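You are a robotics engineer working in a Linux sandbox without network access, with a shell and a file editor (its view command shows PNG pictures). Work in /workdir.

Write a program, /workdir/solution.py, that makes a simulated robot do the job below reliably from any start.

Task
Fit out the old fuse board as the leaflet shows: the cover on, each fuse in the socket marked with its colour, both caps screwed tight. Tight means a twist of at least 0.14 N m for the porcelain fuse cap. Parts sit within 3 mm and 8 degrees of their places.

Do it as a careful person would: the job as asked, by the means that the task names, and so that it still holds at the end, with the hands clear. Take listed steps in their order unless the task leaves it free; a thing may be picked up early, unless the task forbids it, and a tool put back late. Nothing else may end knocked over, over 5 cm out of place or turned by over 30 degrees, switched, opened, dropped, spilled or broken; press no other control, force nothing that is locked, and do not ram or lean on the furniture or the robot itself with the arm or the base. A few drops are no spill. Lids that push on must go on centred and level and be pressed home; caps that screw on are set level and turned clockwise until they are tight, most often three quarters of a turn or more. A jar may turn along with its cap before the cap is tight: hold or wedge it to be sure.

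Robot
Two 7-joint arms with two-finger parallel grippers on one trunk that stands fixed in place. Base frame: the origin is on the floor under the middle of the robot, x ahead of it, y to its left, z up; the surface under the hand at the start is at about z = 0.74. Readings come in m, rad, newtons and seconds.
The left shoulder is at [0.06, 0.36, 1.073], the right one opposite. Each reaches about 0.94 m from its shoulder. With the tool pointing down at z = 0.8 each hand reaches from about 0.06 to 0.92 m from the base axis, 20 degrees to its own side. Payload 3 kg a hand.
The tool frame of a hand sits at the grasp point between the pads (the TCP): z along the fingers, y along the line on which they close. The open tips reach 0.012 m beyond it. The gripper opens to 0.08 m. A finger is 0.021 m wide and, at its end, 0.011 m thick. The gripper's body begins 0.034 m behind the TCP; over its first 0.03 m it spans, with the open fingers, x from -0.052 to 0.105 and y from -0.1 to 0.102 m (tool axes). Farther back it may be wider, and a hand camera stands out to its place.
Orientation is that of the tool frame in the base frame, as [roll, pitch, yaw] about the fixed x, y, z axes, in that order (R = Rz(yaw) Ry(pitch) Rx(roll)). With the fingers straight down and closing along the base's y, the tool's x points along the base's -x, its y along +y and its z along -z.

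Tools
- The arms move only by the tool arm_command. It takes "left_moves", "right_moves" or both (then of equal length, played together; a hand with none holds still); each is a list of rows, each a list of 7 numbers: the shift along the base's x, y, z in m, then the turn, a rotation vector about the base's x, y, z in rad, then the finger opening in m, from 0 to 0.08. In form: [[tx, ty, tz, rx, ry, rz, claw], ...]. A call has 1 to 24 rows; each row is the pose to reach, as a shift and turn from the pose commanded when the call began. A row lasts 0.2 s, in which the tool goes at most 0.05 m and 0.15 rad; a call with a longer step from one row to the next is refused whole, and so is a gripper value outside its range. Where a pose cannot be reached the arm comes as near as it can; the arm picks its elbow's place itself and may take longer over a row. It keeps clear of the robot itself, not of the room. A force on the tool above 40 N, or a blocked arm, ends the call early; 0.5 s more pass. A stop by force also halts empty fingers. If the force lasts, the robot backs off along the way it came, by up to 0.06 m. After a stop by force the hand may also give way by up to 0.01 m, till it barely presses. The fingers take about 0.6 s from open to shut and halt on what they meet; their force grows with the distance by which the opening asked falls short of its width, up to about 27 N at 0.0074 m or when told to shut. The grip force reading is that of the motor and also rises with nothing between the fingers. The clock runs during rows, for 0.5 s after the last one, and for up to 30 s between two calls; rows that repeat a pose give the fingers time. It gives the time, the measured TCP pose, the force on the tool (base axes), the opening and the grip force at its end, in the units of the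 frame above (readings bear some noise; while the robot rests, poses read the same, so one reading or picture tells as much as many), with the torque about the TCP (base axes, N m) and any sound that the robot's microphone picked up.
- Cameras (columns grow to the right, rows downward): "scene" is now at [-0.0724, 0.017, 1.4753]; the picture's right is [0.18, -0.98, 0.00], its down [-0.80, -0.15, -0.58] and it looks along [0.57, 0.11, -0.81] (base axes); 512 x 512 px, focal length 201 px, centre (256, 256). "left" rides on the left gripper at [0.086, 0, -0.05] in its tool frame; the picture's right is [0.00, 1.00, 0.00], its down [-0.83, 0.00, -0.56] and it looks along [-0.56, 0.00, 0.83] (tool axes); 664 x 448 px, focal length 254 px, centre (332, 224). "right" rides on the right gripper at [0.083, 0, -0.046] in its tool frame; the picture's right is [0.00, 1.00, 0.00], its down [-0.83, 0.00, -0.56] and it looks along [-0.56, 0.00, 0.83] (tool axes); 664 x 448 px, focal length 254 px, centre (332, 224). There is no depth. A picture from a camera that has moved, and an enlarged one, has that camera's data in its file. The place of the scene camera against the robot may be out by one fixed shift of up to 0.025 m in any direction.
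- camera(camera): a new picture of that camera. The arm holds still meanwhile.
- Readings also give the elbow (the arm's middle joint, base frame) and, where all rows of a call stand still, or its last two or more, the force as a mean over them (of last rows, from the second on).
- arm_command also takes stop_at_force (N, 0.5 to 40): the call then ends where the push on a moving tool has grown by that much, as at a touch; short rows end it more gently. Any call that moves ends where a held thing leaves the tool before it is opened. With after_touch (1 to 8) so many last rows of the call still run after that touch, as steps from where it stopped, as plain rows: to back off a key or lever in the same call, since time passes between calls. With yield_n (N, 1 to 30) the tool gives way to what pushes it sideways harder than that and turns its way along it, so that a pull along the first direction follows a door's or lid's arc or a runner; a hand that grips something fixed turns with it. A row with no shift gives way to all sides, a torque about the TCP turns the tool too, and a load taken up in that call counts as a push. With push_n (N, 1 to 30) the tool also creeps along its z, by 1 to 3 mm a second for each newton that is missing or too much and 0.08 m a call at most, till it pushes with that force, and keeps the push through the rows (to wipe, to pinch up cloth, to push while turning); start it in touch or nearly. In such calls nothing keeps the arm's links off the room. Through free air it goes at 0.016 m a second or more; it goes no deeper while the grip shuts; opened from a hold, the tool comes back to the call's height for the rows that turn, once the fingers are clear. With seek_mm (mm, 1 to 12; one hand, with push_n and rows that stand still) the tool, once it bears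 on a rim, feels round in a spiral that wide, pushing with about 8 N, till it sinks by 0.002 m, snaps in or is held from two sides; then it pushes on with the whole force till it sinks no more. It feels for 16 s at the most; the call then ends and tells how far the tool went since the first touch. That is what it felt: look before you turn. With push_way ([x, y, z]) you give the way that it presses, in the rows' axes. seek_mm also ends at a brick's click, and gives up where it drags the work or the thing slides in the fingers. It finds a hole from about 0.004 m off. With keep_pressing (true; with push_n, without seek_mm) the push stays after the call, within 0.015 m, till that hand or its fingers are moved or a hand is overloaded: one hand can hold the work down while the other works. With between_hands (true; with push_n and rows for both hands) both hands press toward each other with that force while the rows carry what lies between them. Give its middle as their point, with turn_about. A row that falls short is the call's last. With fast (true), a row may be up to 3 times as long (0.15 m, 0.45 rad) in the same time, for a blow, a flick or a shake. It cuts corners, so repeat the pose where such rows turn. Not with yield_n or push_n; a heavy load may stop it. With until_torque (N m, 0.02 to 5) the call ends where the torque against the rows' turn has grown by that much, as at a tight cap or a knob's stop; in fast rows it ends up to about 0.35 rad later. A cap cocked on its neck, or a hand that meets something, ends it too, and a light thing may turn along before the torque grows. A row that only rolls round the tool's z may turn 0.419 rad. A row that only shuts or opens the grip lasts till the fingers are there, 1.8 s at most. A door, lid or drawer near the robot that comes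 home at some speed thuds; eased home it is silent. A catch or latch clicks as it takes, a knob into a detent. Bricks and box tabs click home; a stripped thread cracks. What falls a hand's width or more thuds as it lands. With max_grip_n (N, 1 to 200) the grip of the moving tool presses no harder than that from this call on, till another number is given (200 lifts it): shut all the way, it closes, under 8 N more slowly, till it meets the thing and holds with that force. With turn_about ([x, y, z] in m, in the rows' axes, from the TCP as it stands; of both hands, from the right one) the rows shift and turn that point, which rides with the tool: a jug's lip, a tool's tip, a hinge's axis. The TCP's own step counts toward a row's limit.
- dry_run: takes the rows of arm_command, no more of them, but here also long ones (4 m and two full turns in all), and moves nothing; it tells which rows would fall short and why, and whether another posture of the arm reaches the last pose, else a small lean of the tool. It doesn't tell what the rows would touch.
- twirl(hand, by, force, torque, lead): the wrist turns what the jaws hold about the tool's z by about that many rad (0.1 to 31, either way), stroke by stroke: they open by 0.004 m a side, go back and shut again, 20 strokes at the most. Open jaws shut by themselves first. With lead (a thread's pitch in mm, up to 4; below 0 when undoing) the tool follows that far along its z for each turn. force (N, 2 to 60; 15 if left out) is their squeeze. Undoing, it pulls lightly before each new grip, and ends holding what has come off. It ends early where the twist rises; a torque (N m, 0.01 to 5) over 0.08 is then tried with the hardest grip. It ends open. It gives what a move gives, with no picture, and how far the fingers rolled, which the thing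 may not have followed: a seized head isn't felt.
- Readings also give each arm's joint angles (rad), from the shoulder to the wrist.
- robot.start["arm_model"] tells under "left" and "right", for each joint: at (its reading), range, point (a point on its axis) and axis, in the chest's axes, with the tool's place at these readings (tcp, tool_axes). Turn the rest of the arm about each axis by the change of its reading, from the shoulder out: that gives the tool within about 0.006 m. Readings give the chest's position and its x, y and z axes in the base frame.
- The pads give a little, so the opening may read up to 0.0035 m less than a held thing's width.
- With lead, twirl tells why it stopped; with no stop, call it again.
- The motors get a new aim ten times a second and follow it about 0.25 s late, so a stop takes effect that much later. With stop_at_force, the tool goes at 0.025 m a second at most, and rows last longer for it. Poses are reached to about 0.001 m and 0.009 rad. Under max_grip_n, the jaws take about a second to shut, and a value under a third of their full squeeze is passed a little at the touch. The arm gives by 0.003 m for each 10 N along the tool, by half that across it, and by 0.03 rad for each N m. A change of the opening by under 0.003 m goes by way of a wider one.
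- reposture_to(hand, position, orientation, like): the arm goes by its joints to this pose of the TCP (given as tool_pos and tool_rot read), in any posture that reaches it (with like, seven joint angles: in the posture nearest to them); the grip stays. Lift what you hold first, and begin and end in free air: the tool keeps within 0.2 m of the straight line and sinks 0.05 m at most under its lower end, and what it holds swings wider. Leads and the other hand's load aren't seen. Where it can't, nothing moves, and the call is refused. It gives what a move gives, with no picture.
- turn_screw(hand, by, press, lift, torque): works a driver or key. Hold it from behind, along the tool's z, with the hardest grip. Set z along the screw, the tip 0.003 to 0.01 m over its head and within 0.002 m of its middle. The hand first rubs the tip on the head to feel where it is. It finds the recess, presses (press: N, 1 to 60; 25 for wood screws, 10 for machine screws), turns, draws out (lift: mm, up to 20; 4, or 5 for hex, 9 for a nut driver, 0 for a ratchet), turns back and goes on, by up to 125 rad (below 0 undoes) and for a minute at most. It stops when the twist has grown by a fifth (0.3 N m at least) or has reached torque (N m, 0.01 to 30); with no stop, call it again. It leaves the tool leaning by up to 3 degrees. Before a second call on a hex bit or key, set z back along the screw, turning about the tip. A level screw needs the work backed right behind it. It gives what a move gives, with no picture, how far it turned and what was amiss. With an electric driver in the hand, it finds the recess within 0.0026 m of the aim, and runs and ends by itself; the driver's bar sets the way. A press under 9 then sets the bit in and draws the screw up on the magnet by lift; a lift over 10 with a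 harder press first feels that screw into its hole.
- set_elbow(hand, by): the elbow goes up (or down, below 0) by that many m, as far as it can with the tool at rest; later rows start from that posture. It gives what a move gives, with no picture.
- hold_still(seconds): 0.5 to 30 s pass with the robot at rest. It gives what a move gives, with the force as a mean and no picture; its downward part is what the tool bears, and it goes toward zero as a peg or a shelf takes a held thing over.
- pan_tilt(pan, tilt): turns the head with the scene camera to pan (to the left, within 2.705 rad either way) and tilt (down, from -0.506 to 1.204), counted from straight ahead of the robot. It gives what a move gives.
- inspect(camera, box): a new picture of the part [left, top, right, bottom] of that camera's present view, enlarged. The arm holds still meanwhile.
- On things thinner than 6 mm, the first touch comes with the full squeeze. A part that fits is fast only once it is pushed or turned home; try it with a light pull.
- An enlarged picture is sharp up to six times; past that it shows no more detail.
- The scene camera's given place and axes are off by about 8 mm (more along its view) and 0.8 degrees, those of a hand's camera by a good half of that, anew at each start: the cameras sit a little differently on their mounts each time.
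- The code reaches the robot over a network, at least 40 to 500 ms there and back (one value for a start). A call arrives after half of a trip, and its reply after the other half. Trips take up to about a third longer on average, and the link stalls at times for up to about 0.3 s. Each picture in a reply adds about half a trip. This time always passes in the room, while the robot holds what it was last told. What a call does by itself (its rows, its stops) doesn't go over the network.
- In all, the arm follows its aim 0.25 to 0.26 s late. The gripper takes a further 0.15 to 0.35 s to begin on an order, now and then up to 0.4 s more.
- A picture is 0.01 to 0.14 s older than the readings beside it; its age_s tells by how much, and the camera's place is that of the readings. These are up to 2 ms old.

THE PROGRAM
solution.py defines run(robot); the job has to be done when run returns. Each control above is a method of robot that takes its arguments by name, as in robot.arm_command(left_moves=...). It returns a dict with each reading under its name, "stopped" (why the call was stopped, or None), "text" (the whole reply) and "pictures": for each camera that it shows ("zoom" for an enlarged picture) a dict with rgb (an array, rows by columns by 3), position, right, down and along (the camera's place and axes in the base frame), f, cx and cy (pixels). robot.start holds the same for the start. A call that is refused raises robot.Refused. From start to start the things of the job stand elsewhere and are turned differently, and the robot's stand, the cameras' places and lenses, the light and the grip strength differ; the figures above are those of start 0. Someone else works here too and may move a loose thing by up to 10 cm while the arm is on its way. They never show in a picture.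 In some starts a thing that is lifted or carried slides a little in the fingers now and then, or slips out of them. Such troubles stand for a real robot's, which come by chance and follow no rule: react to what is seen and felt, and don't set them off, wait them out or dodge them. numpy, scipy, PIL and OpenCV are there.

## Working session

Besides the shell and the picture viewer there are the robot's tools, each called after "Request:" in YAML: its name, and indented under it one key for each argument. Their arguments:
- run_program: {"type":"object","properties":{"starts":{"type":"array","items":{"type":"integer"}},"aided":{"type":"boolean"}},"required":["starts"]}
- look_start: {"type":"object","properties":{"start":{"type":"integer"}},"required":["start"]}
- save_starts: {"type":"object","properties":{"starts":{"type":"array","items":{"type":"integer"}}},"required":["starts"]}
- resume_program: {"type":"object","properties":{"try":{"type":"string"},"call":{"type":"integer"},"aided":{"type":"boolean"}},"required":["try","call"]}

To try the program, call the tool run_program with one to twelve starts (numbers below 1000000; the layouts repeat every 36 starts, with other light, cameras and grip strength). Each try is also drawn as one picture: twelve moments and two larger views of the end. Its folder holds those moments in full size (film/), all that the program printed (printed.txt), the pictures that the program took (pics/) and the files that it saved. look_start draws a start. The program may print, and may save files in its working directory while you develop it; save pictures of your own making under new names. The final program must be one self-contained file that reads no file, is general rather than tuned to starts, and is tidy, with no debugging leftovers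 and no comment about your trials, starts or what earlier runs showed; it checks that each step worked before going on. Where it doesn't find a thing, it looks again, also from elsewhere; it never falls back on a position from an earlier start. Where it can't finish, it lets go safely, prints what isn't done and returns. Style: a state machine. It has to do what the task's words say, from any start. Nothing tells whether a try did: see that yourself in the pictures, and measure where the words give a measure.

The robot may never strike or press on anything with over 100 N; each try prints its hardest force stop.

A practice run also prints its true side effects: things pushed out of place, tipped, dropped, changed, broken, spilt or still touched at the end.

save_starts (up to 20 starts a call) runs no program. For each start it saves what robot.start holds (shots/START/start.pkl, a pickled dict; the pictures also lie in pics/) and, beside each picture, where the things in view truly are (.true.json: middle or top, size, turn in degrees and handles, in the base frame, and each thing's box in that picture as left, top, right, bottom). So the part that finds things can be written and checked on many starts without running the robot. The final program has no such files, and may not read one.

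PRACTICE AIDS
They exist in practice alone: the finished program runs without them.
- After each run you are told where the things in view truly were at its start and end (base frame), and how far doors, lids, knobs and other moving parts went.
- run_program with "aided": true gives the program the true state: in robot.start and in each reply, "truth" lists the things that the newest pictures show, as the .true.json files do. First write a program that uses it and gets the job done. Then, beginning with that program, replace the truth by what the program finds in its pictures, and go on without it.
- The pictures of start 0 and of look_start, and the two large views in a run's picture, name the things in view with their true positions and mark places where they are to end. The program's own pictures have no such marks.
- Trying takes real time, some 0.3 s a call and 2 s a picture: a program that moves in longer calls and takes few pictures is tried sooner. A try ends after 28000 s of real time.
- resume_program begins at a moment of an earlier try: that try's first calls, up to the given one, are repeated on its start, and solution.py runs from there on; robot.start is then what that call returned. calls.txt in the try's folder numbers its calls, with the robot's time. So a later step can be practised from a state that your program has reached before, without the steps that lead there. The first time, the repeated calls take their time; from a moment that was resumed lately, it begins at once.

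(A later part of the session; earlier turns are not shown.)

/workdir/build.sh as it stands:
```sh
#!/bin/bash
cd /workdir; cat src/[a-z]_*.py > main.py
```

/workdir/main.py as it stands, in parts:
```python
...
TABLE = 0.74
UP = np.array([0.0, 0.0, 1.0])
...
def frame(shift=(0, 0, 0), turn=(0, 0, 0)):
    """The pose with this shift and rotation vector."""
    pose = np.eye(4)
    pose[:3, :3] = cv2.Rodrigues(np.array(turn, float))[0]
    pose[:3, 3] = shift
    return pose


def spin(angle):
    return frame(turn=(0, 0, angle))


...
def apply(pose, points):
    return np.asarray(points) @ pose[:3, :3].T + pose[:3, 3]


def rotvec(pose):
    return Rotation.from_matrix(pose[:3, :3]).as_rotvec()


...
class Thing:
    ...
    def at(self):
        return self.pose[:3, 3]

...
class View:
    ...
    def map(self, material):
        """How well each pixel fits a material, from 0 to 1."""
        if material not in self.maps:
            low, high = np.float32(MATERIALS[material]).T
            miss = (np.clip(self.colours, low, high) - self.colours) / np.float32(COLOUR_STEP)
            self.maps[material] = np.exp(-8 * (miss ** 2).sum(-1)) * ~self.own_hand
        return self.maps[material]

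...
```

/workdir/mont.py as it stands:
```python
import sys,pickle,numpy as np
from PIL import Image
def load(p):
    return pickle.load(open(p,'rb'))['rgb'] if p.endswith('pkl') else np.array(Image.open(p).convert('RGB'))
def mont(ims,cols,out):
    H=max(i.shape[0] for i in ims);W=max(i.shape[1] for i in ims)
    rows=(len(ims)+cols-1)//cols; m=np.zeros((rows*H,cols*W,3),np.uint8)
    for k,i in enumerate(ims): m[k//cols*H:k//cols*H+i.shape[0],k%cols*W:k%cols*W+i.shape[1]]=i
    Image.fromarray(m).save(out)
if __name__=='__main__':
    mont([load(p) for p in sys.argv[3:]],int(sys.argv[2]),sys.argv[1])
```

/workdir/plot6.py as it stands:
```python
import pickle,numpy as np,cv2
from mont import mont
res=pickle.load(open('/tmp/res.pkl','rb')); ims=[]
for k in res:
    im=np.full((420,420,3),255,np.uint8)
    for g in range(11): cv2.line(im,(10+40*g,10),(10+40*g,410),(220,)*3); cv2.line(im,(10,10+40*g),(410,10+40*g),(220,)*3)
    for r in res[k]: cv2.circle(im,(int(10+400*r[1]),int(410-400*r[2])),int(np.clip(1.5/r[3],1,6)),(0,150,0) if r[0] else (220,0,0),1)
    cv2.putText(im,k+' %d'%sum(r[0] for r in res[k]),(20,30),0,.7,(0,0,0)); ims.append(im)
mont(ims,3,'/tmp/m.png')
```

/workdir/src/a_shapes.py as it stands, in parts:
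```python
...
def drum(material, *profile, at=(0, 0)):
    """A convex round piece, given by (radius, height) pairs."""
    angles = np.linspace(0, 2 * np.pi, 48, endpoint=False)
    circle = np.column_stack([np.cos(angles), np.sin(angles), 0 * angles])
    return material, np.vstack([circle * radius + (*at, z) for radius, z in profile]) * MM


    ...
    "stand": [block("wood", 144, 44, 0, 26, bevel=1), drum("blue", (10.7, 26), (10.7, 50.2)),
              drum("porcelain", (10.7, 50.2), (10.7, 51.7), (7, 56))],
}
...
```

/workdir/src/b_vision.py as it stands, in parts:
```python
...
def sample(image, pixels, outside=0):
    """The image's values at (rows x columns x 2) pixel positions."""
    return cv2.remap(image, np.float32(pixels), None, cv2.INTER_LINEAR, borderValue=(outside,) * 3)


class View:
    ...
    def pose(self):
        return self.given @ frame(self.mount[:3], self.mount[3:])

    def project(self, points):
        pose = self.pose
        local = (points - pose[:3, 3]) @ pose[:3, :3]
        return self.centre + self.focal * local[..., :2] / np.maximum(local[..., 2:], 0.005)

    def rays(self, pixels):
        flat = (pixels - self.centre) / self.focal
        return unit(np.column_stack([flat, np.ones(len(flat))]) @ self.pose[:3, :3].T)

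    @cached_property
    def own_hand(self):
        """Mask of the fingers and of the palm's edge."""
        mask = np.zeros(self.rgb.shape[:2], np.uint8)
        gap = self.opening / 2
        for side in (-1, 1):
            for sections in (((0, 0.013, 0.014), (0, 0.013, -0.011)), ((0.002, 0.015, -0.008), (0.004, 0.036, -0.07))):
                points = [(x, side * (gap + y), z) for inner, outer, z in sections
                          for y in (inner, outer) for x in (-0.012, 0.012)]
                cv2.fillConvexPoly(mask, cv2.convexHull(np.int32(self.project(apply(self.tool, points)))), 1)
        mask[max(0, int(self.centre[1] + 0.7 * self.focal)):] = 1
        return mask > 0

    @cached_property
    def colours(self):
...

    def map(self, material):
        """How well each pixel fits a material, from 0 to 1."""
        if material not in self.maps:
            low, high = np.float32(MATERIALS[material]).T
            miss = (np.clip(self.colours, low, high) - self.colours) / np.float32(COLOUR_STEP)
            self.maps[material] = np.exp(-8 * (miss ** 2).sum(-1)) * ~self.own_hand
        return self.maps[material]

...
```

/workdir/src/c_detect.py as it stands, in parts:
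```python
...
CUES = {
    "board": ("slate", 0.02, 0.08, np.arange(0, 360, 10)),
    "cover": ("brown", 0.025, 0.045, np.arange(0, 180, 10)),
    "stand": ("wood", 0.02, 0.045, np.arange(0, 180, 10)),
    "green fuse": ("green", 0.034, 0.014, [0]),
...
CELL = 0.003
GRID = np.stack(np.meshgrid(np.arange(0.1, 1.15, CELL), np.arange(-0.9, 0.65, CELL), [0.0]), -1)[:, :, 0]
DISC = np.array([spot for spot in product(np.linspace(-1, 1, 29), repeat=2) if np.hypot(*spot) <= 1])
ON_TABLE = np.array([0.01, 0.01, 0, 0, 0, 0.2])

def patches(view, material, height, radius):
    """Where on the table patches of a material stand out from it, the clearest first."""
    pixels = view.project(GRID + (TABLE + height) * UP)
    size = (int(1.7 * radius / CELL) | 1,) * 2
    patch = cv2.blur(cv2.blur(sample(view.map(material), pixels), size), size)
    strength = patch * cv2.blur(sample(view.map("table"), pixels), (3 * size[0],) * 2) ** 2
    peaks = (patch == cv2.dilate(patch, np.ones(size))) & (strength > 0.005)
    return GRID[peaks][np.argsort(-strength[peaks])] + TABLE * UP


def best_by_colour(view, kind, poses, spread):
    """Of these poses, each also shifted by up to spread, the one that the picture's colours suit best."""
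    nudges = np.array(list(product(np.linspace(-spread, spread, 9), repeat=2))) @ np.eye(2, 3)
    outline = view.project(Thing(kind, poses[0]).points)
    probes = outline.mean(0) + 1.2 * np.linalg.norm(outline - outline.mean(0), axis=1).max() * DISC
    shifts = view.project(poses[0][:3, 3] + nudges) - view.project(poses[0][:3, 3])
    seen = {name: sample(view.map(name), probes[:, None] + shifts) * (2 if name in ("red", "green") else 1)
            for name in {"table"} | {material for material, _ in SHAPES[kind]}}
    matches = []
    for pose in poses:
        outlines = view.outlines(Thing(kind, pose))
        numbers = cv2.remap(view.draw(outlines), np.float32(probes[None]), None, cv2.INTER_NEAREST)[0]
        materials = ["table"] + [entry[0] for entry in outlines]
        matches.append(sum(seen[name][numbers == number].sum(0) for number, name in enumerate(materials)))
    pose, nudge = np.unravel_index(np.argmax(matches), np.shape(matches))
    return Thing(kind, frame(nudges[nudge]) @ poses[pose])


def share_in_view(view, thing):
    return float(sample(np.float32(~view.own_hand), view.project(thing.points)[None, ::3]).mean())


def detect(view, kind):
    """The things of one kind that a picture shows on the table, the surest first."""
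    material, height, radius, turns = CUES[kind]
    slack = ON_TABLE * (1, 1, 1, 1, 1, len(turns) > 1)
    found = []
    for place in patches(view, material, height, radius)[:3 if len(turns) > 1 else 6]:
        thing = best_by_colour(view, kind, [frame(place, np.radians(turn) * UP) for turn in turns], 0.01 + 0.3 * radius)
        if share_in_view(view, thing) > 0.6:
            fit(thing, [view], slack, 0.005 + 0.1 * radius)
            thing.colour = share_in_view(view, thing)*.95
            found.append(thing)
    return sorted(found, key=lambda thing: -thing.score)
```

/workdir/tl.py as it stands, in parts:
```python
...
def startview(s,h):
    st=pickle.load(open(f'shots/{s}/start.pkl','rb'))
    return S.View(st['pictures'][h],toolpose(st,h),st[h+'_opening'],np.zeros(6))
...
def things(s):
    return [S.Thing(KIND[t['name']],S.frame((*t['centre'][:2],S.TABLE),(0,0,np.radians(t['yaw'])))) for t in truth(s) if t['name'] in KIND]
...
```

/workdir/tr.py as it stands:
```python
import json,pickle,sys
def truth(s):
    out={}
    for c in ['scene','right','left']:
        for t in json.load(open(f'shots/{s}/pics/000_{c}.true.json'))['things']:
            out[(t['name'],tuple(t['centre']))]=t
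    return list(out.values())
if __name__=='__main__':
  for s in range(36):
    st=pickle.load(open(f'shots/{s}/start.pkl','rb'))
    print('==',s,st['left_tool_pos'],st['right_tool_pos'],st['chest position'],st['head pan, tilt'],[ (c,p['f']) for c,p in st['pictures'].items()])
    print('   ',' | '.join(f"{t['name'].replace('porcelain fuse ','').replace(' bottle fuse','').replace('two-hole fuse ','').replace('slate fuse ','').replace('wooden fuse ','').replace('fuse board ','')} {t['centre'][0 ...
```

View /tmp/m3.png

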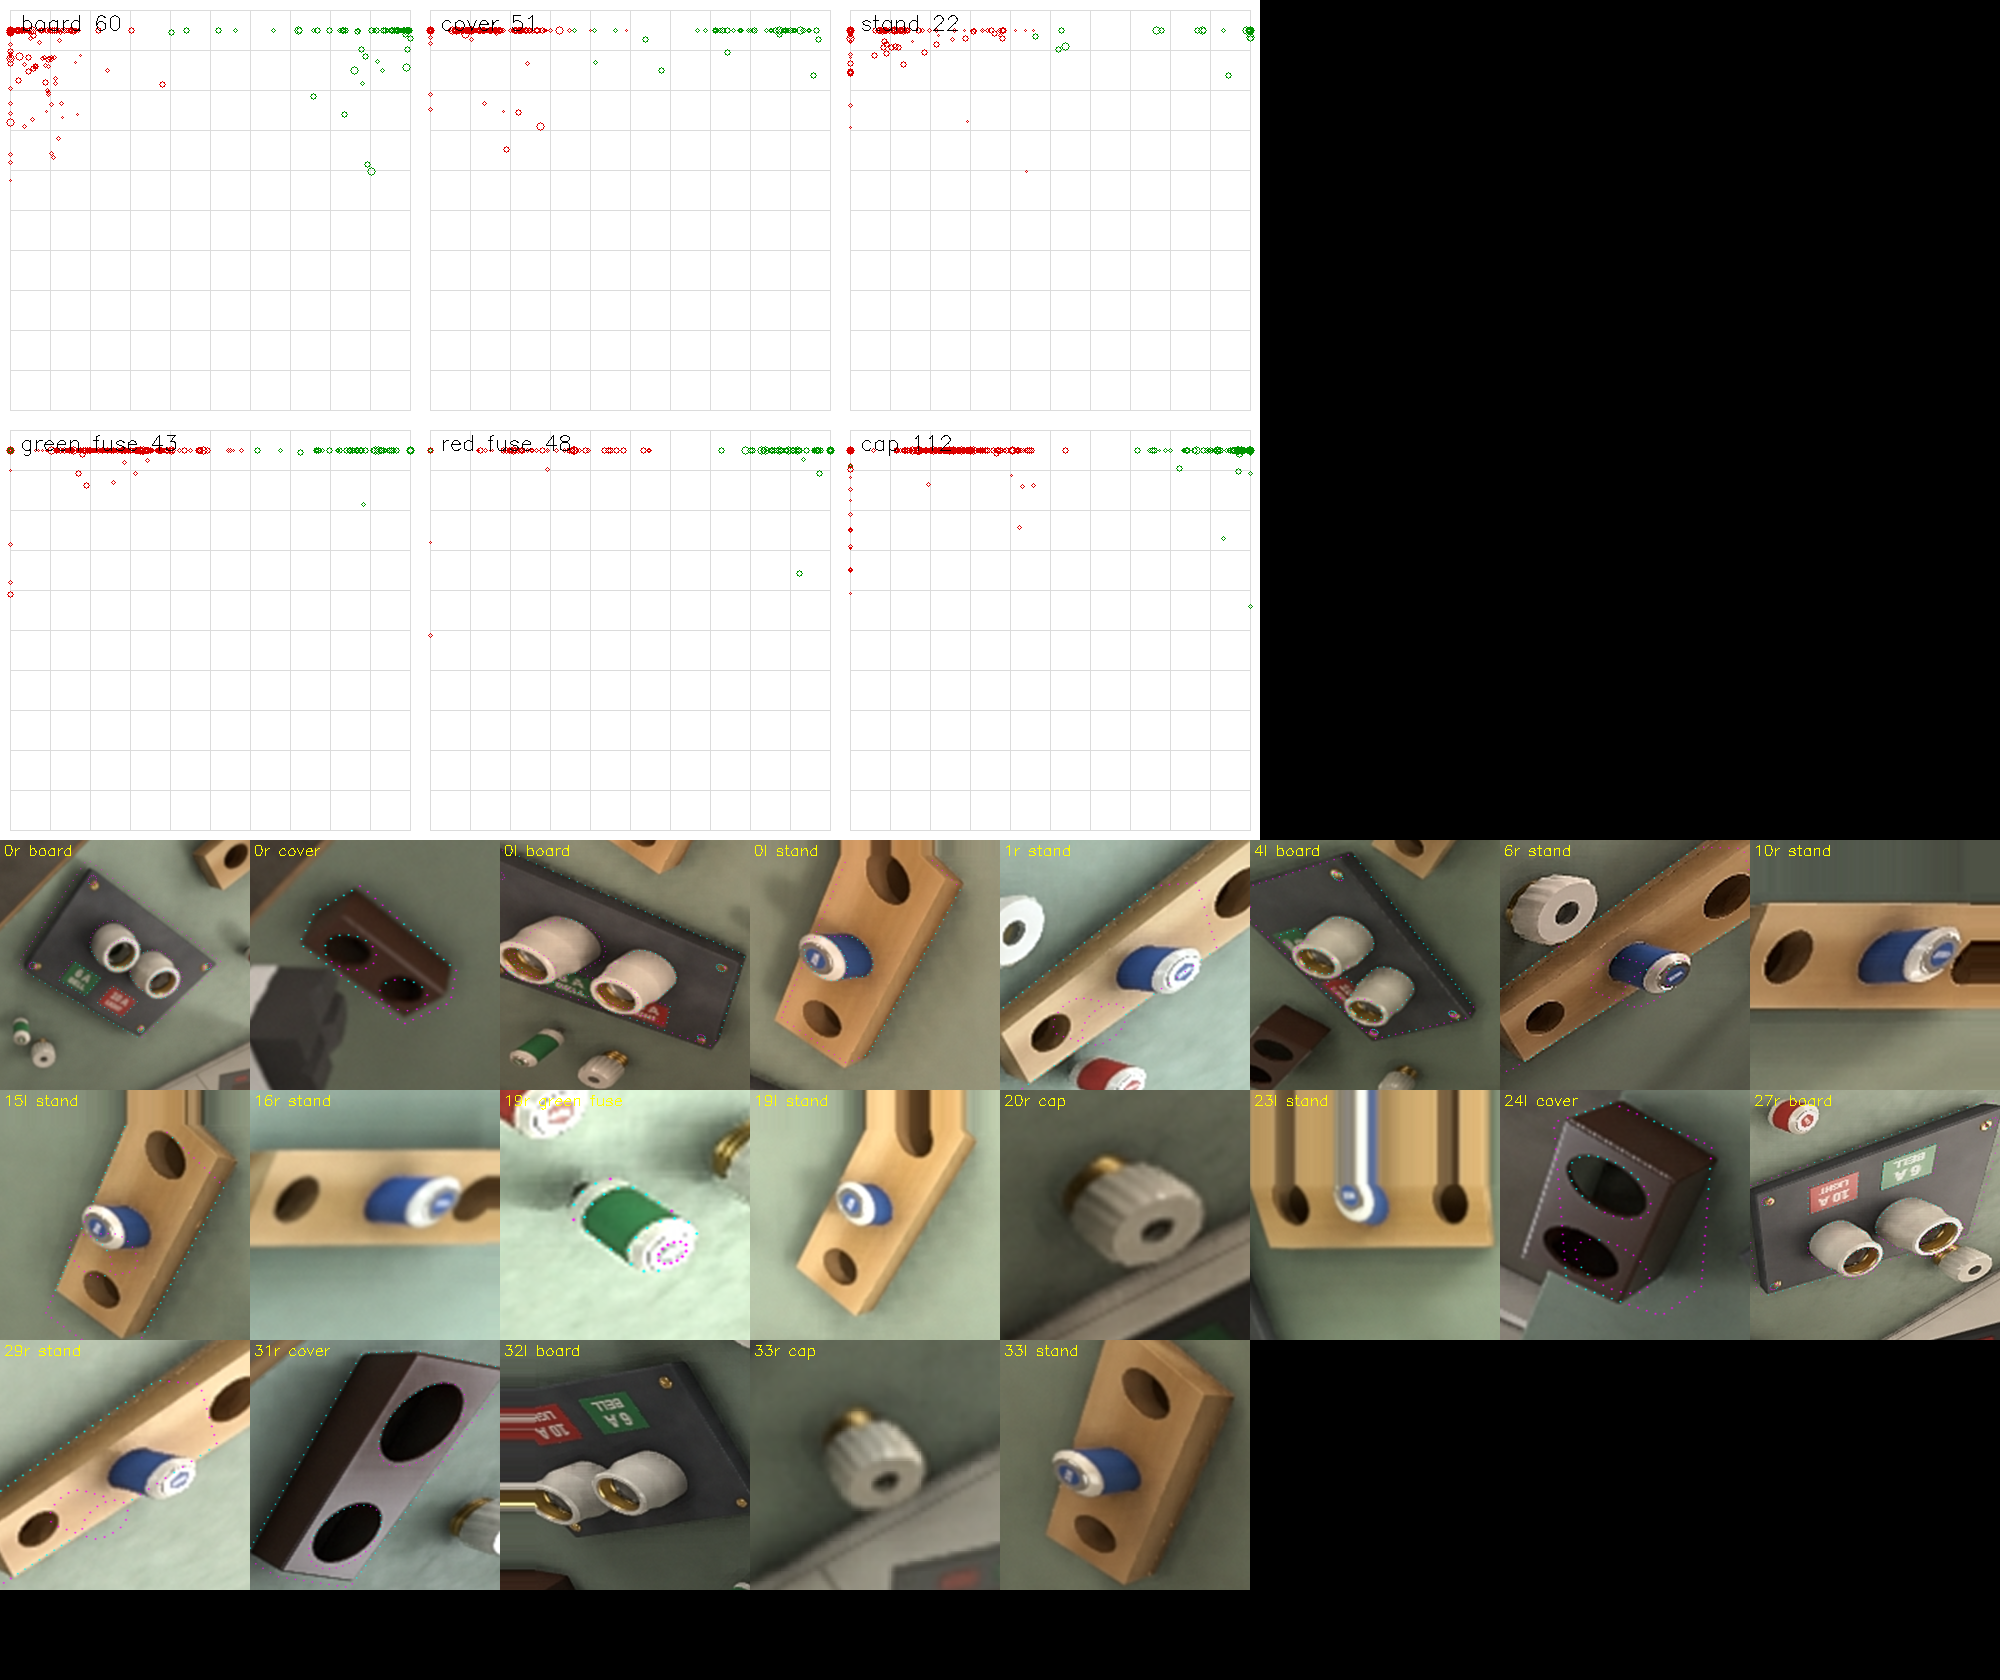

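```bash
cd /workdir && python3 - <<'E'
s=open('src/c_detect.py').read()
a=s.index('    size = (int(1.7'); b=s.index('def best_by_colour')
s=s[:a]+'''    narrow, wide = ((int(factor * radius / CELL) | 1,) * 2 for factor in (1.7, 5))
    plan = sample(view.map(material), pixels)
    patch = cv2.blur(cv2.blur(plan, narrow), narrow) - 0.7 * cv2.blur(plan, wide)
    strength = patch * cv2.blur(sample(view.map("table"), pixels), wide) ** 2
    peaks = (patch == cv2.dilate(patch, np.ones(narrow))) & (strength > 0.005)
    return GRID[peaks][np.argsort(-strength[peaks])] + TABLE * UP


'''+s[b:]
s=s.replace('"stand": ("wood", 0.02, 0.045,','"stand": ("wood", 0.02, 0.07,').replace('"cover": ("brown", 0.025, 0.045,','"cover": ("brown", 0.025, 0.055,').replace('"board": ("slate", 0.02, 0.08,','"board": ("slate", 0.02, 0.09,')
s=s.replace("thing.colour = share_in_view(view, thing)*.95","thing.colour = min(1,np.sqrt(cv2.contourArea(cv2.convexHull(np.float32(view.project(thing.points)))))/150)")
s=s.replace("ON_TABLE = np.array([0.01, 0.01, 0, 0, 0, 0.2])","ON_TABLE = np.array([0.01, 0.01, 0.004, 0, 0, 0.2])")
open('src/c_detect.py','w').write(s)
E
./build.sh; python3 t6.py
```

```text
91.6210286617279
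{'board': [(32, 'l', 0.5, []), (33, 'l', 0.59, [0.3])], 'cover': [(0, 'r', 0.54, [0.52]), (24, 'l', 0.55, [0.19]), (31, 'r', 0.4, [0.51])], 'stand': [(1, 'r', 0.45, [0.37]), (10, 'r', 0.52, []), (13, 'r', 0.45, [0.46]), (14, 'l', 0.37, []), (15, 'l', 0.43, [0.12]), (16, 'r', 0.51, []), (19, 'l', 0.45, [0.39]), (23, 'l', 0.38, []), (29, 'r', 0.54, []), (33, 'l', 0.43, [])], 'green fuse': [], 'red fuse': [], 'cap': []}
```

View /tmp/m.png

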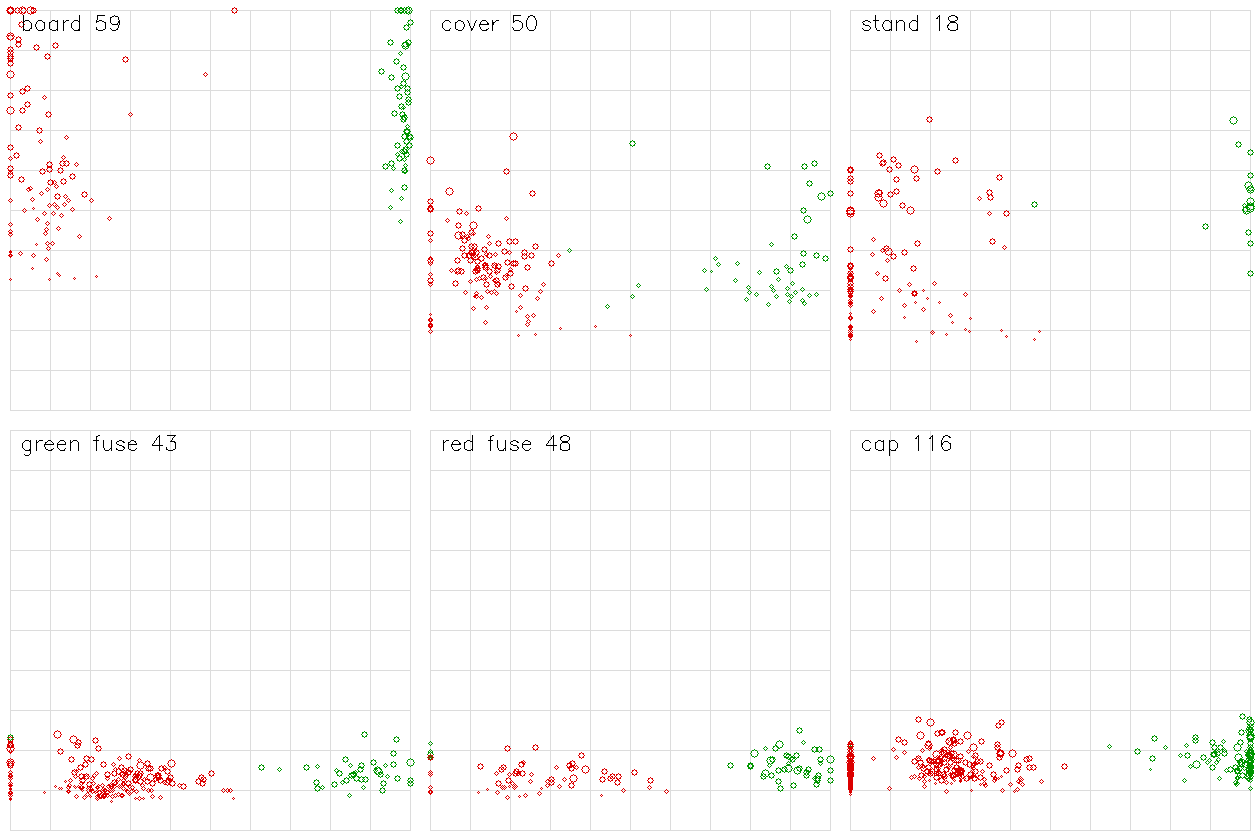

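```bash
cd /workdir && python3 - <<'E'
s=open('src/c_detect.py').read()
s=s.replace('"stand": ("wood", 0.02, 0.07,','"stand": ("blue", 0.04, 0.016,')
open('src/c_detect.py','w').write(s)
s=open('src/a_shapes.py').read()
s=s.replace('''(10.7, 51.7), (7, 56))],''','''(10.7, 51.7), (7, 56)), drum("blue", (4.6, 56.1))],''')
open('src/a_shapes.py','w').write(s)
s=open('src/b_vision.py').read()
s=s.replace('''    def map(self, material):''','''    @cached_property
    def keypoints(self):
        grey = cv2.cvtColor(np.uint8(self.rgb), cv2.COLOR_RGB2GRAY)
        points, marks = cv2.SIFT_create(contrastThreshold=0.02).detectAndCompute(grey, np.uint8(~self.own_hand))
        return np.array([point.pt for point in points]), marks

    def map(self, material):''')
open('src/b_vision.py','w').write(s)
E
cat >> src/c_detect.py <<'E'


LEAFLET_WIDTH, LEAFLET_HEIGHT, LEAFLET_SLOPE = 0.42, 0.265, 0.365


def triangulate(one, other):
    """Points in space whose texture shows in both pictures."""
    (pixels, marks), (other_pixels, other_marks) = one.keypoints, other.keypoints
    if min(len(pixels), len(other_pixels)) < 2:
        return np.zeros((0, 3))
    pairs = np.array([(best.queryIdx, best.trainIdx) for best, second in cv2.BFMatcher().knnMatch(marks, other_marks, 2)
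                      if best.distance < 0.85 * second.distance], int).reshape(-1, 2)
    a, b = one.rays(pixels[pairs[:, 0]]), other.rays(other_pixels[pairs[:, 1]])
    baseline, normal = other.pose[:3, 3] - one.pose[:3, 3], np.cross(a, b)
    sine = np.linalg.norm(normal, axis=1) + 1e-9
    depth = (np.cross(baseline, b) * normal).sum(1) / sine ** 2
    keep = (sine > 0.12) & (depth > 0.08) & (depth < 1.0) & (np.abs(normal @ baseline) / sine < 0.005)
    return (one.pose[:3, 3] + a * depth[:, None])[keep]


def find_leaflets(views):
    """Points that cover the folded cards which stand on the table, found by their print."""
    points = np.vstack([triangulate(*pair) for pair in combinations(views, 2)])
    points = points[(points[:, 2] > TABLE + 0.07) & (points[:, 2] < TABLE + LEAFLET_HEIGHT)]
    points = points[np.unique(np.round(points / 0.008), axis=0, return_index=True)[1]]
    angles = np.radians(np.arange(-100, 100))
    backs = np.column_stack([np.cos(angles), np.sin(angles), 0 * angles])
    leaflets = []
    while len(points) >= 12:
        feet = backs @ points.T - LEAFLET_SLOPE * (points[:, 2] - TABLE)
        sorted_feet = np.sort(feet, axis=1)
        votes = np.array([np.searchsorted(row, row + 0.012) - np.arange(len(row)) for row in sorted_feet])
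        angle, first = np.unravel_index(np.argmax(votes), votes.shape)
        if votes[angle, first] < 12:
            break
        back, side = backs[angle], np.cross(UP, backs[angle])
        foot = sorted_feet[angle, first + votes[angle, first] // 2]
        on_face = np.abs(feet[angle] - foot) < 0.01
        left, right = np.percentile(points[on_face] @ side, (3, 97))
        ends = min(left - 0.04, right - LEAFLET_WIDTH + 0.02), max(right + 0.04, left + LEAFLET_WIDTH - 0.02)
        depth = LEAFLET_SLOPE * LEAFLET_HEIGHT
        leaflets.append(np.array([(foot + depth * (1 + d)) * back + s * side + (TABLE + LEAFLET_HEIGHT * (1 - abs(d))) * UP
                                  for s in np.arange(*ends, 0.015) for d in np.linspace(-1, 1, 39)]))
        print("leaflet", votes[angle, first], np.degrees(angles[angle]).round(), ((foot + depth) * back + np.mean(ends) * side).round(3), round(ends[1] - ends[0], 2))
        points = points[np.abs(feet[angle] - foot) > 0.03]
    return leaflets
E
./build.sh; cat > t7.py <<'E'
from tl import *
for s in range(36):
    L=[t for t in truth(s) if 'leaflet' in t['name']]
    t=time.time(); print(s,[(l['centre'][:2],l['yaw'],l['size']) for l in L],end=' -> '); r=S.find_leaflets([startview(s,'left'),startview(s,'right')]); 
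    if not r: print()
E
python3 t7.py
```

```text
0 [] -> 
1 [([0.824, 0.25], -32.0, [0.42, 0.193, 0.265])] -> 
2 [([0.721, -0.413], -96.0, [0.42, 0.193, 0.265])] -> 
3 [([0.85, -0.077], -85.0, [0.42, 0.193, 0.265])] -> 
4 [] -> 
5 [] -> 
6 [([0.92, 0.143], -48.0, [0.42, 0.193, 0.265])] -> 
7 [([0.85, 0.097], -46.0, [0.42, 0.193, 0.265])] -> 
8 [([0.763, -0.222], -88.0, [0.42, 0.193, 0.265])] -> 
9 [([0.946, 0.052], -56.0, [0.42, 0.193, 0.265])] -> 
10 [([0.725, -0.437], -103.0, [0.42, 0.193, 0.265])] -> 
11 [([0.726, -0.173], -86.0, [0.42, 0.193, 0.265])] -> 
12 [([0.826, -0.065], -95.0, [0.42, 0.193, 0.265])] -> 
13 [] -> 
14 [([0.747, -0.165], -89.0, [0.42, 0.193, 0.265])] -> 
15 [([0.769, 0.22], -55.0, [0.42, 0.193, 0.265])] -> 
16 [([0.679, -0.527], -93.0, [0.42, 0.193, 0.265])] -> 
17 [([0.788, -0.014], -93.0, [0.42, 0.193, 0.265])] -> 
18 [([0.818, 0.239], -40.0, [0.42, 0.193, 0.265])] -> 
19 [([0.919, 0.079], -60.0, [0.42, 0.193, 0.265])] -> 
20 [([0.774, 0.284], -49.0, [0.42, 0.193, 0.265])] -> 
21 [] -> 
22 [([0.884, 0.131], -43.0, [0.42, 0.193, 0.265])] -> 
23 [([0.735, 0.008], -89.0, [0.42, 0.193, 0.265])] -> leaflet 12 -2.0 [ 0.76  0.02 -0.  ] 0.44
24 [([0.896, 0.16], -49.0, [0.42, 0.193, 0.265])] -> 
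25 [([0.903, -0.117], -77.0, [0.42, 0.193, 0.265])] -> 
26 [([0.847, 0.158], -28.0, [0.42, 0.193, 0.265])] -> 
27 [([0.845, 0.174], -35.0, [0.42, 0.193, 0.265])] -> 
28 [([0.943, 0.078], -28.0, [0.42, 0.193, 0.265])] -> 
29 [] -> 
30 [([0.839, 0.183], -34.0, [0.42, 0.193, 0.265])] -> 
31 [([0.817, 0.263], -49.0, [0.42, 0.193, 0.265])] -> 
32 [([0.772, 0.179], -43.0, [0.42, 0.193, 0.265])] -> 
33 [] -> 
34 [([0.879, 0.147], -48.0, [0.42, 0.193, 0.265])] -> 
35 [([0.829, 0.145], -52.0, [0.42, 0.193, 0.265])] -> 
```

```bash
cd /workdir && cat > t8.py <<'E'
from tl import *
ims=[]
for s in [0,1,2,3,4,8,10,16,17,25,28,31]:
    V=[startview(s,h) for h in('left','right')]; F=np.zeros(S.GRID.shape[:2]); seen=F.copy()
    for v in V:
        px=v.project(S.GRID+S.TABLE*S.UP); F=np.maximum(F,S.sample(v.map('table'),px)); seen=np.maximum(seen,S.sample(np.float32(~v.own_hand),px))
    im=np.uint8(np.dstack([(seen-F).clip(0,1)*150,F*200,0*F]))
    for t in things(s): cv2.circle(im,(int((t.at[0]-.1)/.003),int((t.at[1]+.9)/.003)),2,(255,255,255),-1)
    cv2.putText(im,str(s),(5,20),0,.7,(255,255,0)); ims.append(im)
mont(ims,6,'/tmp/m.png')
E
python3 t8.py
```

```text
(no output)
```

View /tmp/m.png

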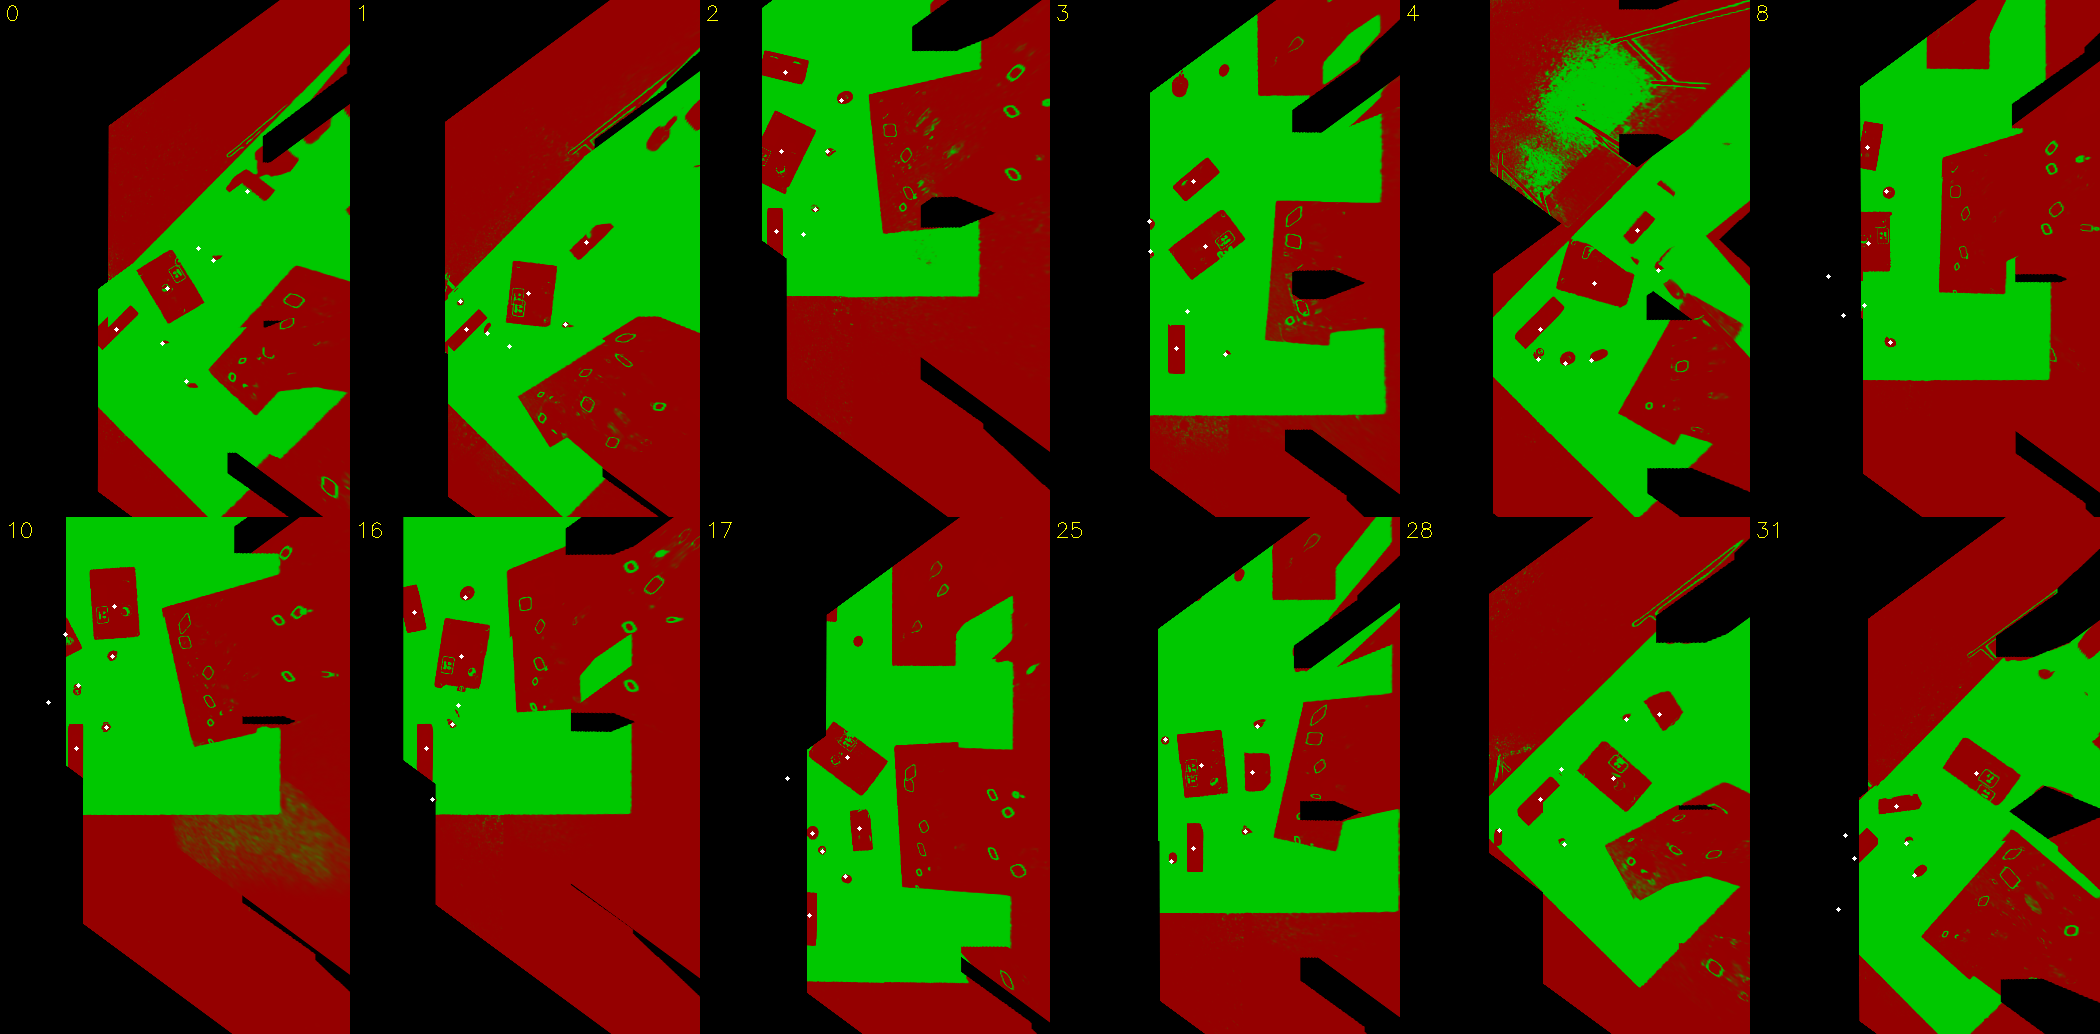

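```bash
cd /workdir && python3 - <<'E'
s=open('src/c_detect.py').read()
s=s[:s.index('LEAFLET_WIDTH, LEAFLET_HEIGHT')]+'''def survey_map(views):
    """Over the grid: 1 where a picture shows bare table, -1 where they show only other things, 0 where unseen."""
    pixels = [view.project(GRID + TABLE * UP) for view in views]
    bare = np.max([sample(view.map("table"), p) for view, p in zip(views, pixels)], axis=0)
    seen = np.max([sample(np.float32(~view.own_hand), p) for view, p in zip(views, pixels)], axis=0)
    return 2 * bare - seen


def cells(points):
    return (points[..., :2] - GRID[0, 0, :2]) / CELL


def find_leaflets(plan):
    """The leaflets, found by the notch of their width that they leave in the bare table."""
    step = 0.005
    span = np.arange(-160, 161) * step
    patch = np.stack(np.meshgrid(span + 0.5, span, [0.0]), -1)[:, :, 0]
    depth, side = np.meshgrid(np.arange(-12, 13) * step, np.abs(np.arange(-50, 51)) * step)
    edge = np.float32(-np.sign(depth) * (np.abs(depth) < 0.027) * (side < 0.208))
    ends = np.float32((depth > 0) * (side > 0.213) * (side < 0.242))
    found = []
    for angle in np.radians(np.arange(-90, 91, 1.5)):
        points = apply(spin(angle), patch)
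        turned = sample(plan, cells(points))
        edge_fit, ends_fit = (cv2.filter2D(turned, -1, kernel / np.abs(kernel).sum()) for kernel in (edge, ends))
        score = (edge_fit + 0.3 * ends_fit) * (edge_fit > 0.55) * (ends_fit > 0.2) * (patch[..., 0] > 0.3)
        peaks = (score == cv2.dilate(score, np.ones((41, 41)))) & (score > 0.75)
        found += [Thing("leaflet", frame(foot + TABLE * UP, angle * UP) @ frame((0.0965, 0, 0)), value)
                  for foot, value in zip(points[peaks], score[peaks])]
    return apart(found, 0.4)


def apart(things, distance):
    """The things without those that lie near a surer one."""
    kept = []
    for thing in sorted(things, key=lambda thing: -thing.score):
        if all(np.linalg.norm(thing.at - other.at) > distance for other in kept):
            kept.append(thing)
    return kept
'''
open('src/c_detect.py','w').write(s)
s=open('src/b_vision.py').read()
a=s.index('    @cached_property\n    def keypoints'); b=s.index('    def map(self')
s=s[:a]+s[b:]
open('src/b_vision.py','w').write(s)
E
./build.sh; cat > t7.py <<'E'
from tl import *
t0=time.time()
for s in range(36):
    L=[t for t in truth(s) if 'leaflet' in t['name']]
    r=S.find_leaflets(S.survey_map([startview(s,'left'),startview(s,'right')]))
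    print(s,[(l['centre'][:2],l['yaw']+90) for l in L],'->',' '.join('(%.3f,%.3f %.0f s%.2f)'%(*t.at[:2],np.degrees(S.rotvec(t.pose)[2]),t.score) for t in r))
print(time.time()-t0)
E
python3 t7.py
```

```text
0 [] -> (0.930,0.110 39 s1.18) (1.016,0.539 72 s0.85)
1 [([0.824, 0.25], 58.0)] -> (0.799,0.408 -36 s1.04) (0.947,-0.204 43 s0.86)
2 [([0.721, -0.413], -6.0)] -> (0.721,-0.423 -6 s1.28)
3 [([0.85, -0.077], 5.0)] -> (0.815,-0.822 -2 s1.29) (0.856,-0.083 4 s1.24)
4 [] -> (0.939,0.207 30 s1.14) (1.214,-0.125 -47 s1.10)
5 [] -> (0.940,0.151 -48 s1.13)
6 [([0.92, 0.143], 42.0)] -> (0.935,0.147 40 s1.03)
7 [([0.85, 0.097], 44.0)] -> (0.857,0.275 -45 s1.04)
8 [([0.763, -0.222], 2.0)] -> (0.768,-0.230 2 s1.27) (0.821,-0.790 -88 s1.19)
9 [([0.946, 0.052], 34.0)] -> (0.946,0.042 33 s1.14)
10 [([0.725, -0.437], -13.0)] -> (0.726,-0.441 -12 s1.24)
11 [([0.726, -0.173], 4.0)] -> (0.732,-0.177 3 s1.23) (0.806,-0.801 -88 s1.21)
12 [([0.826, -0.065], -5.0)] -> (0.820,-0.822 -2 s1.30) (0.834,-0.068 -6 s1.21)
13 [] -> (1.021,0.045 54 s1.25)
14 [([0.747, -0.165], 1.0)] -> (0.838,-0.704 -87 s1.21) (0.751,-0.170 2 s1.16)
15 [([0.769, 0.22], 35.0)] -> (0.778,0.225 36 s1.17) (1.047,-0.106 -54 s1.00)
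16 [([0.679, -0.527], -3.0)] -> (0.681,-0.540 -4 s1.16)
17 [([0.788, -0.014], -3.0)] -> (0.787,-0.006 -3 s1.23) (0.868,-0.538 -82 s1.08)
18 [([0.818, 0.239], 50.0)] -> (0.799,0.408 -36 s1.18) (0.627,0.019 50 s1.01)
19 [([0.919, 0.079], 30.0)] -> (0.920,0.069 30 s1.00)
20 [([0.774, 0.284], 41.0)] -> (0.735,0.511 -29 s1.22) (1.092,0.107 -39 s0.94)
21 [] -> (0.916,0.173 42 s1.16)
22 [([0.884, 0.131], 47.0)] -> (0.868,0.282 -42 s1.18)
23 [([0.735, 0.008], 1.0)] -> (0.737,0.005 0 s1.29) (0.814,-0.700 -88 s1.21)
24 [([0.896, 0.16], 41.0)] -> (0.904,0.160 40 s1.24)
25 [([0.903, -0.117], 13.0)] -> (0.908,-0.129 12 s1.25) (0.860,-0.823 -2 s1.07)
26 [([0.847, 0.158], 62.0)] -> (0.824,-0.332 38 s0.82) (0.819,0.169 58 s0.79)
27 [([0.845, 0.174], 55.0)] -> (0.849,0.170 53 s1.01)
28 [([0.943, 0.078], 62.0)] -> (0.936,0.075 63 s1.19)
29 [] -> (0.936,0.169 -47 s1.10)
30 [([0.839, 0.183], 56.0)] -> (0.838,0.184 54 s0.98) (0.943,-0.239 -69 s0.91)
31 [([0.817, 0.263], 41.0)] -> (0.823,0.263 40 s1.23) (0.853,-0.148 -58 s0.86)
32 [([0.772, 0.179], 47.0)] -> (0.779,0.178 45 s1.05)
33 [] -> (1.001,0.175 -42 s1.16) (0.998,-0.319 -68 s0.91)
34 [([0.879, 0.147], 42.0)] -> (0.843,0.277 -42 s1.06)
35 [([0.829, 0.145], 38.0)] -> (0.836,0.144 36 s1.17)
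105.73247861862183
```

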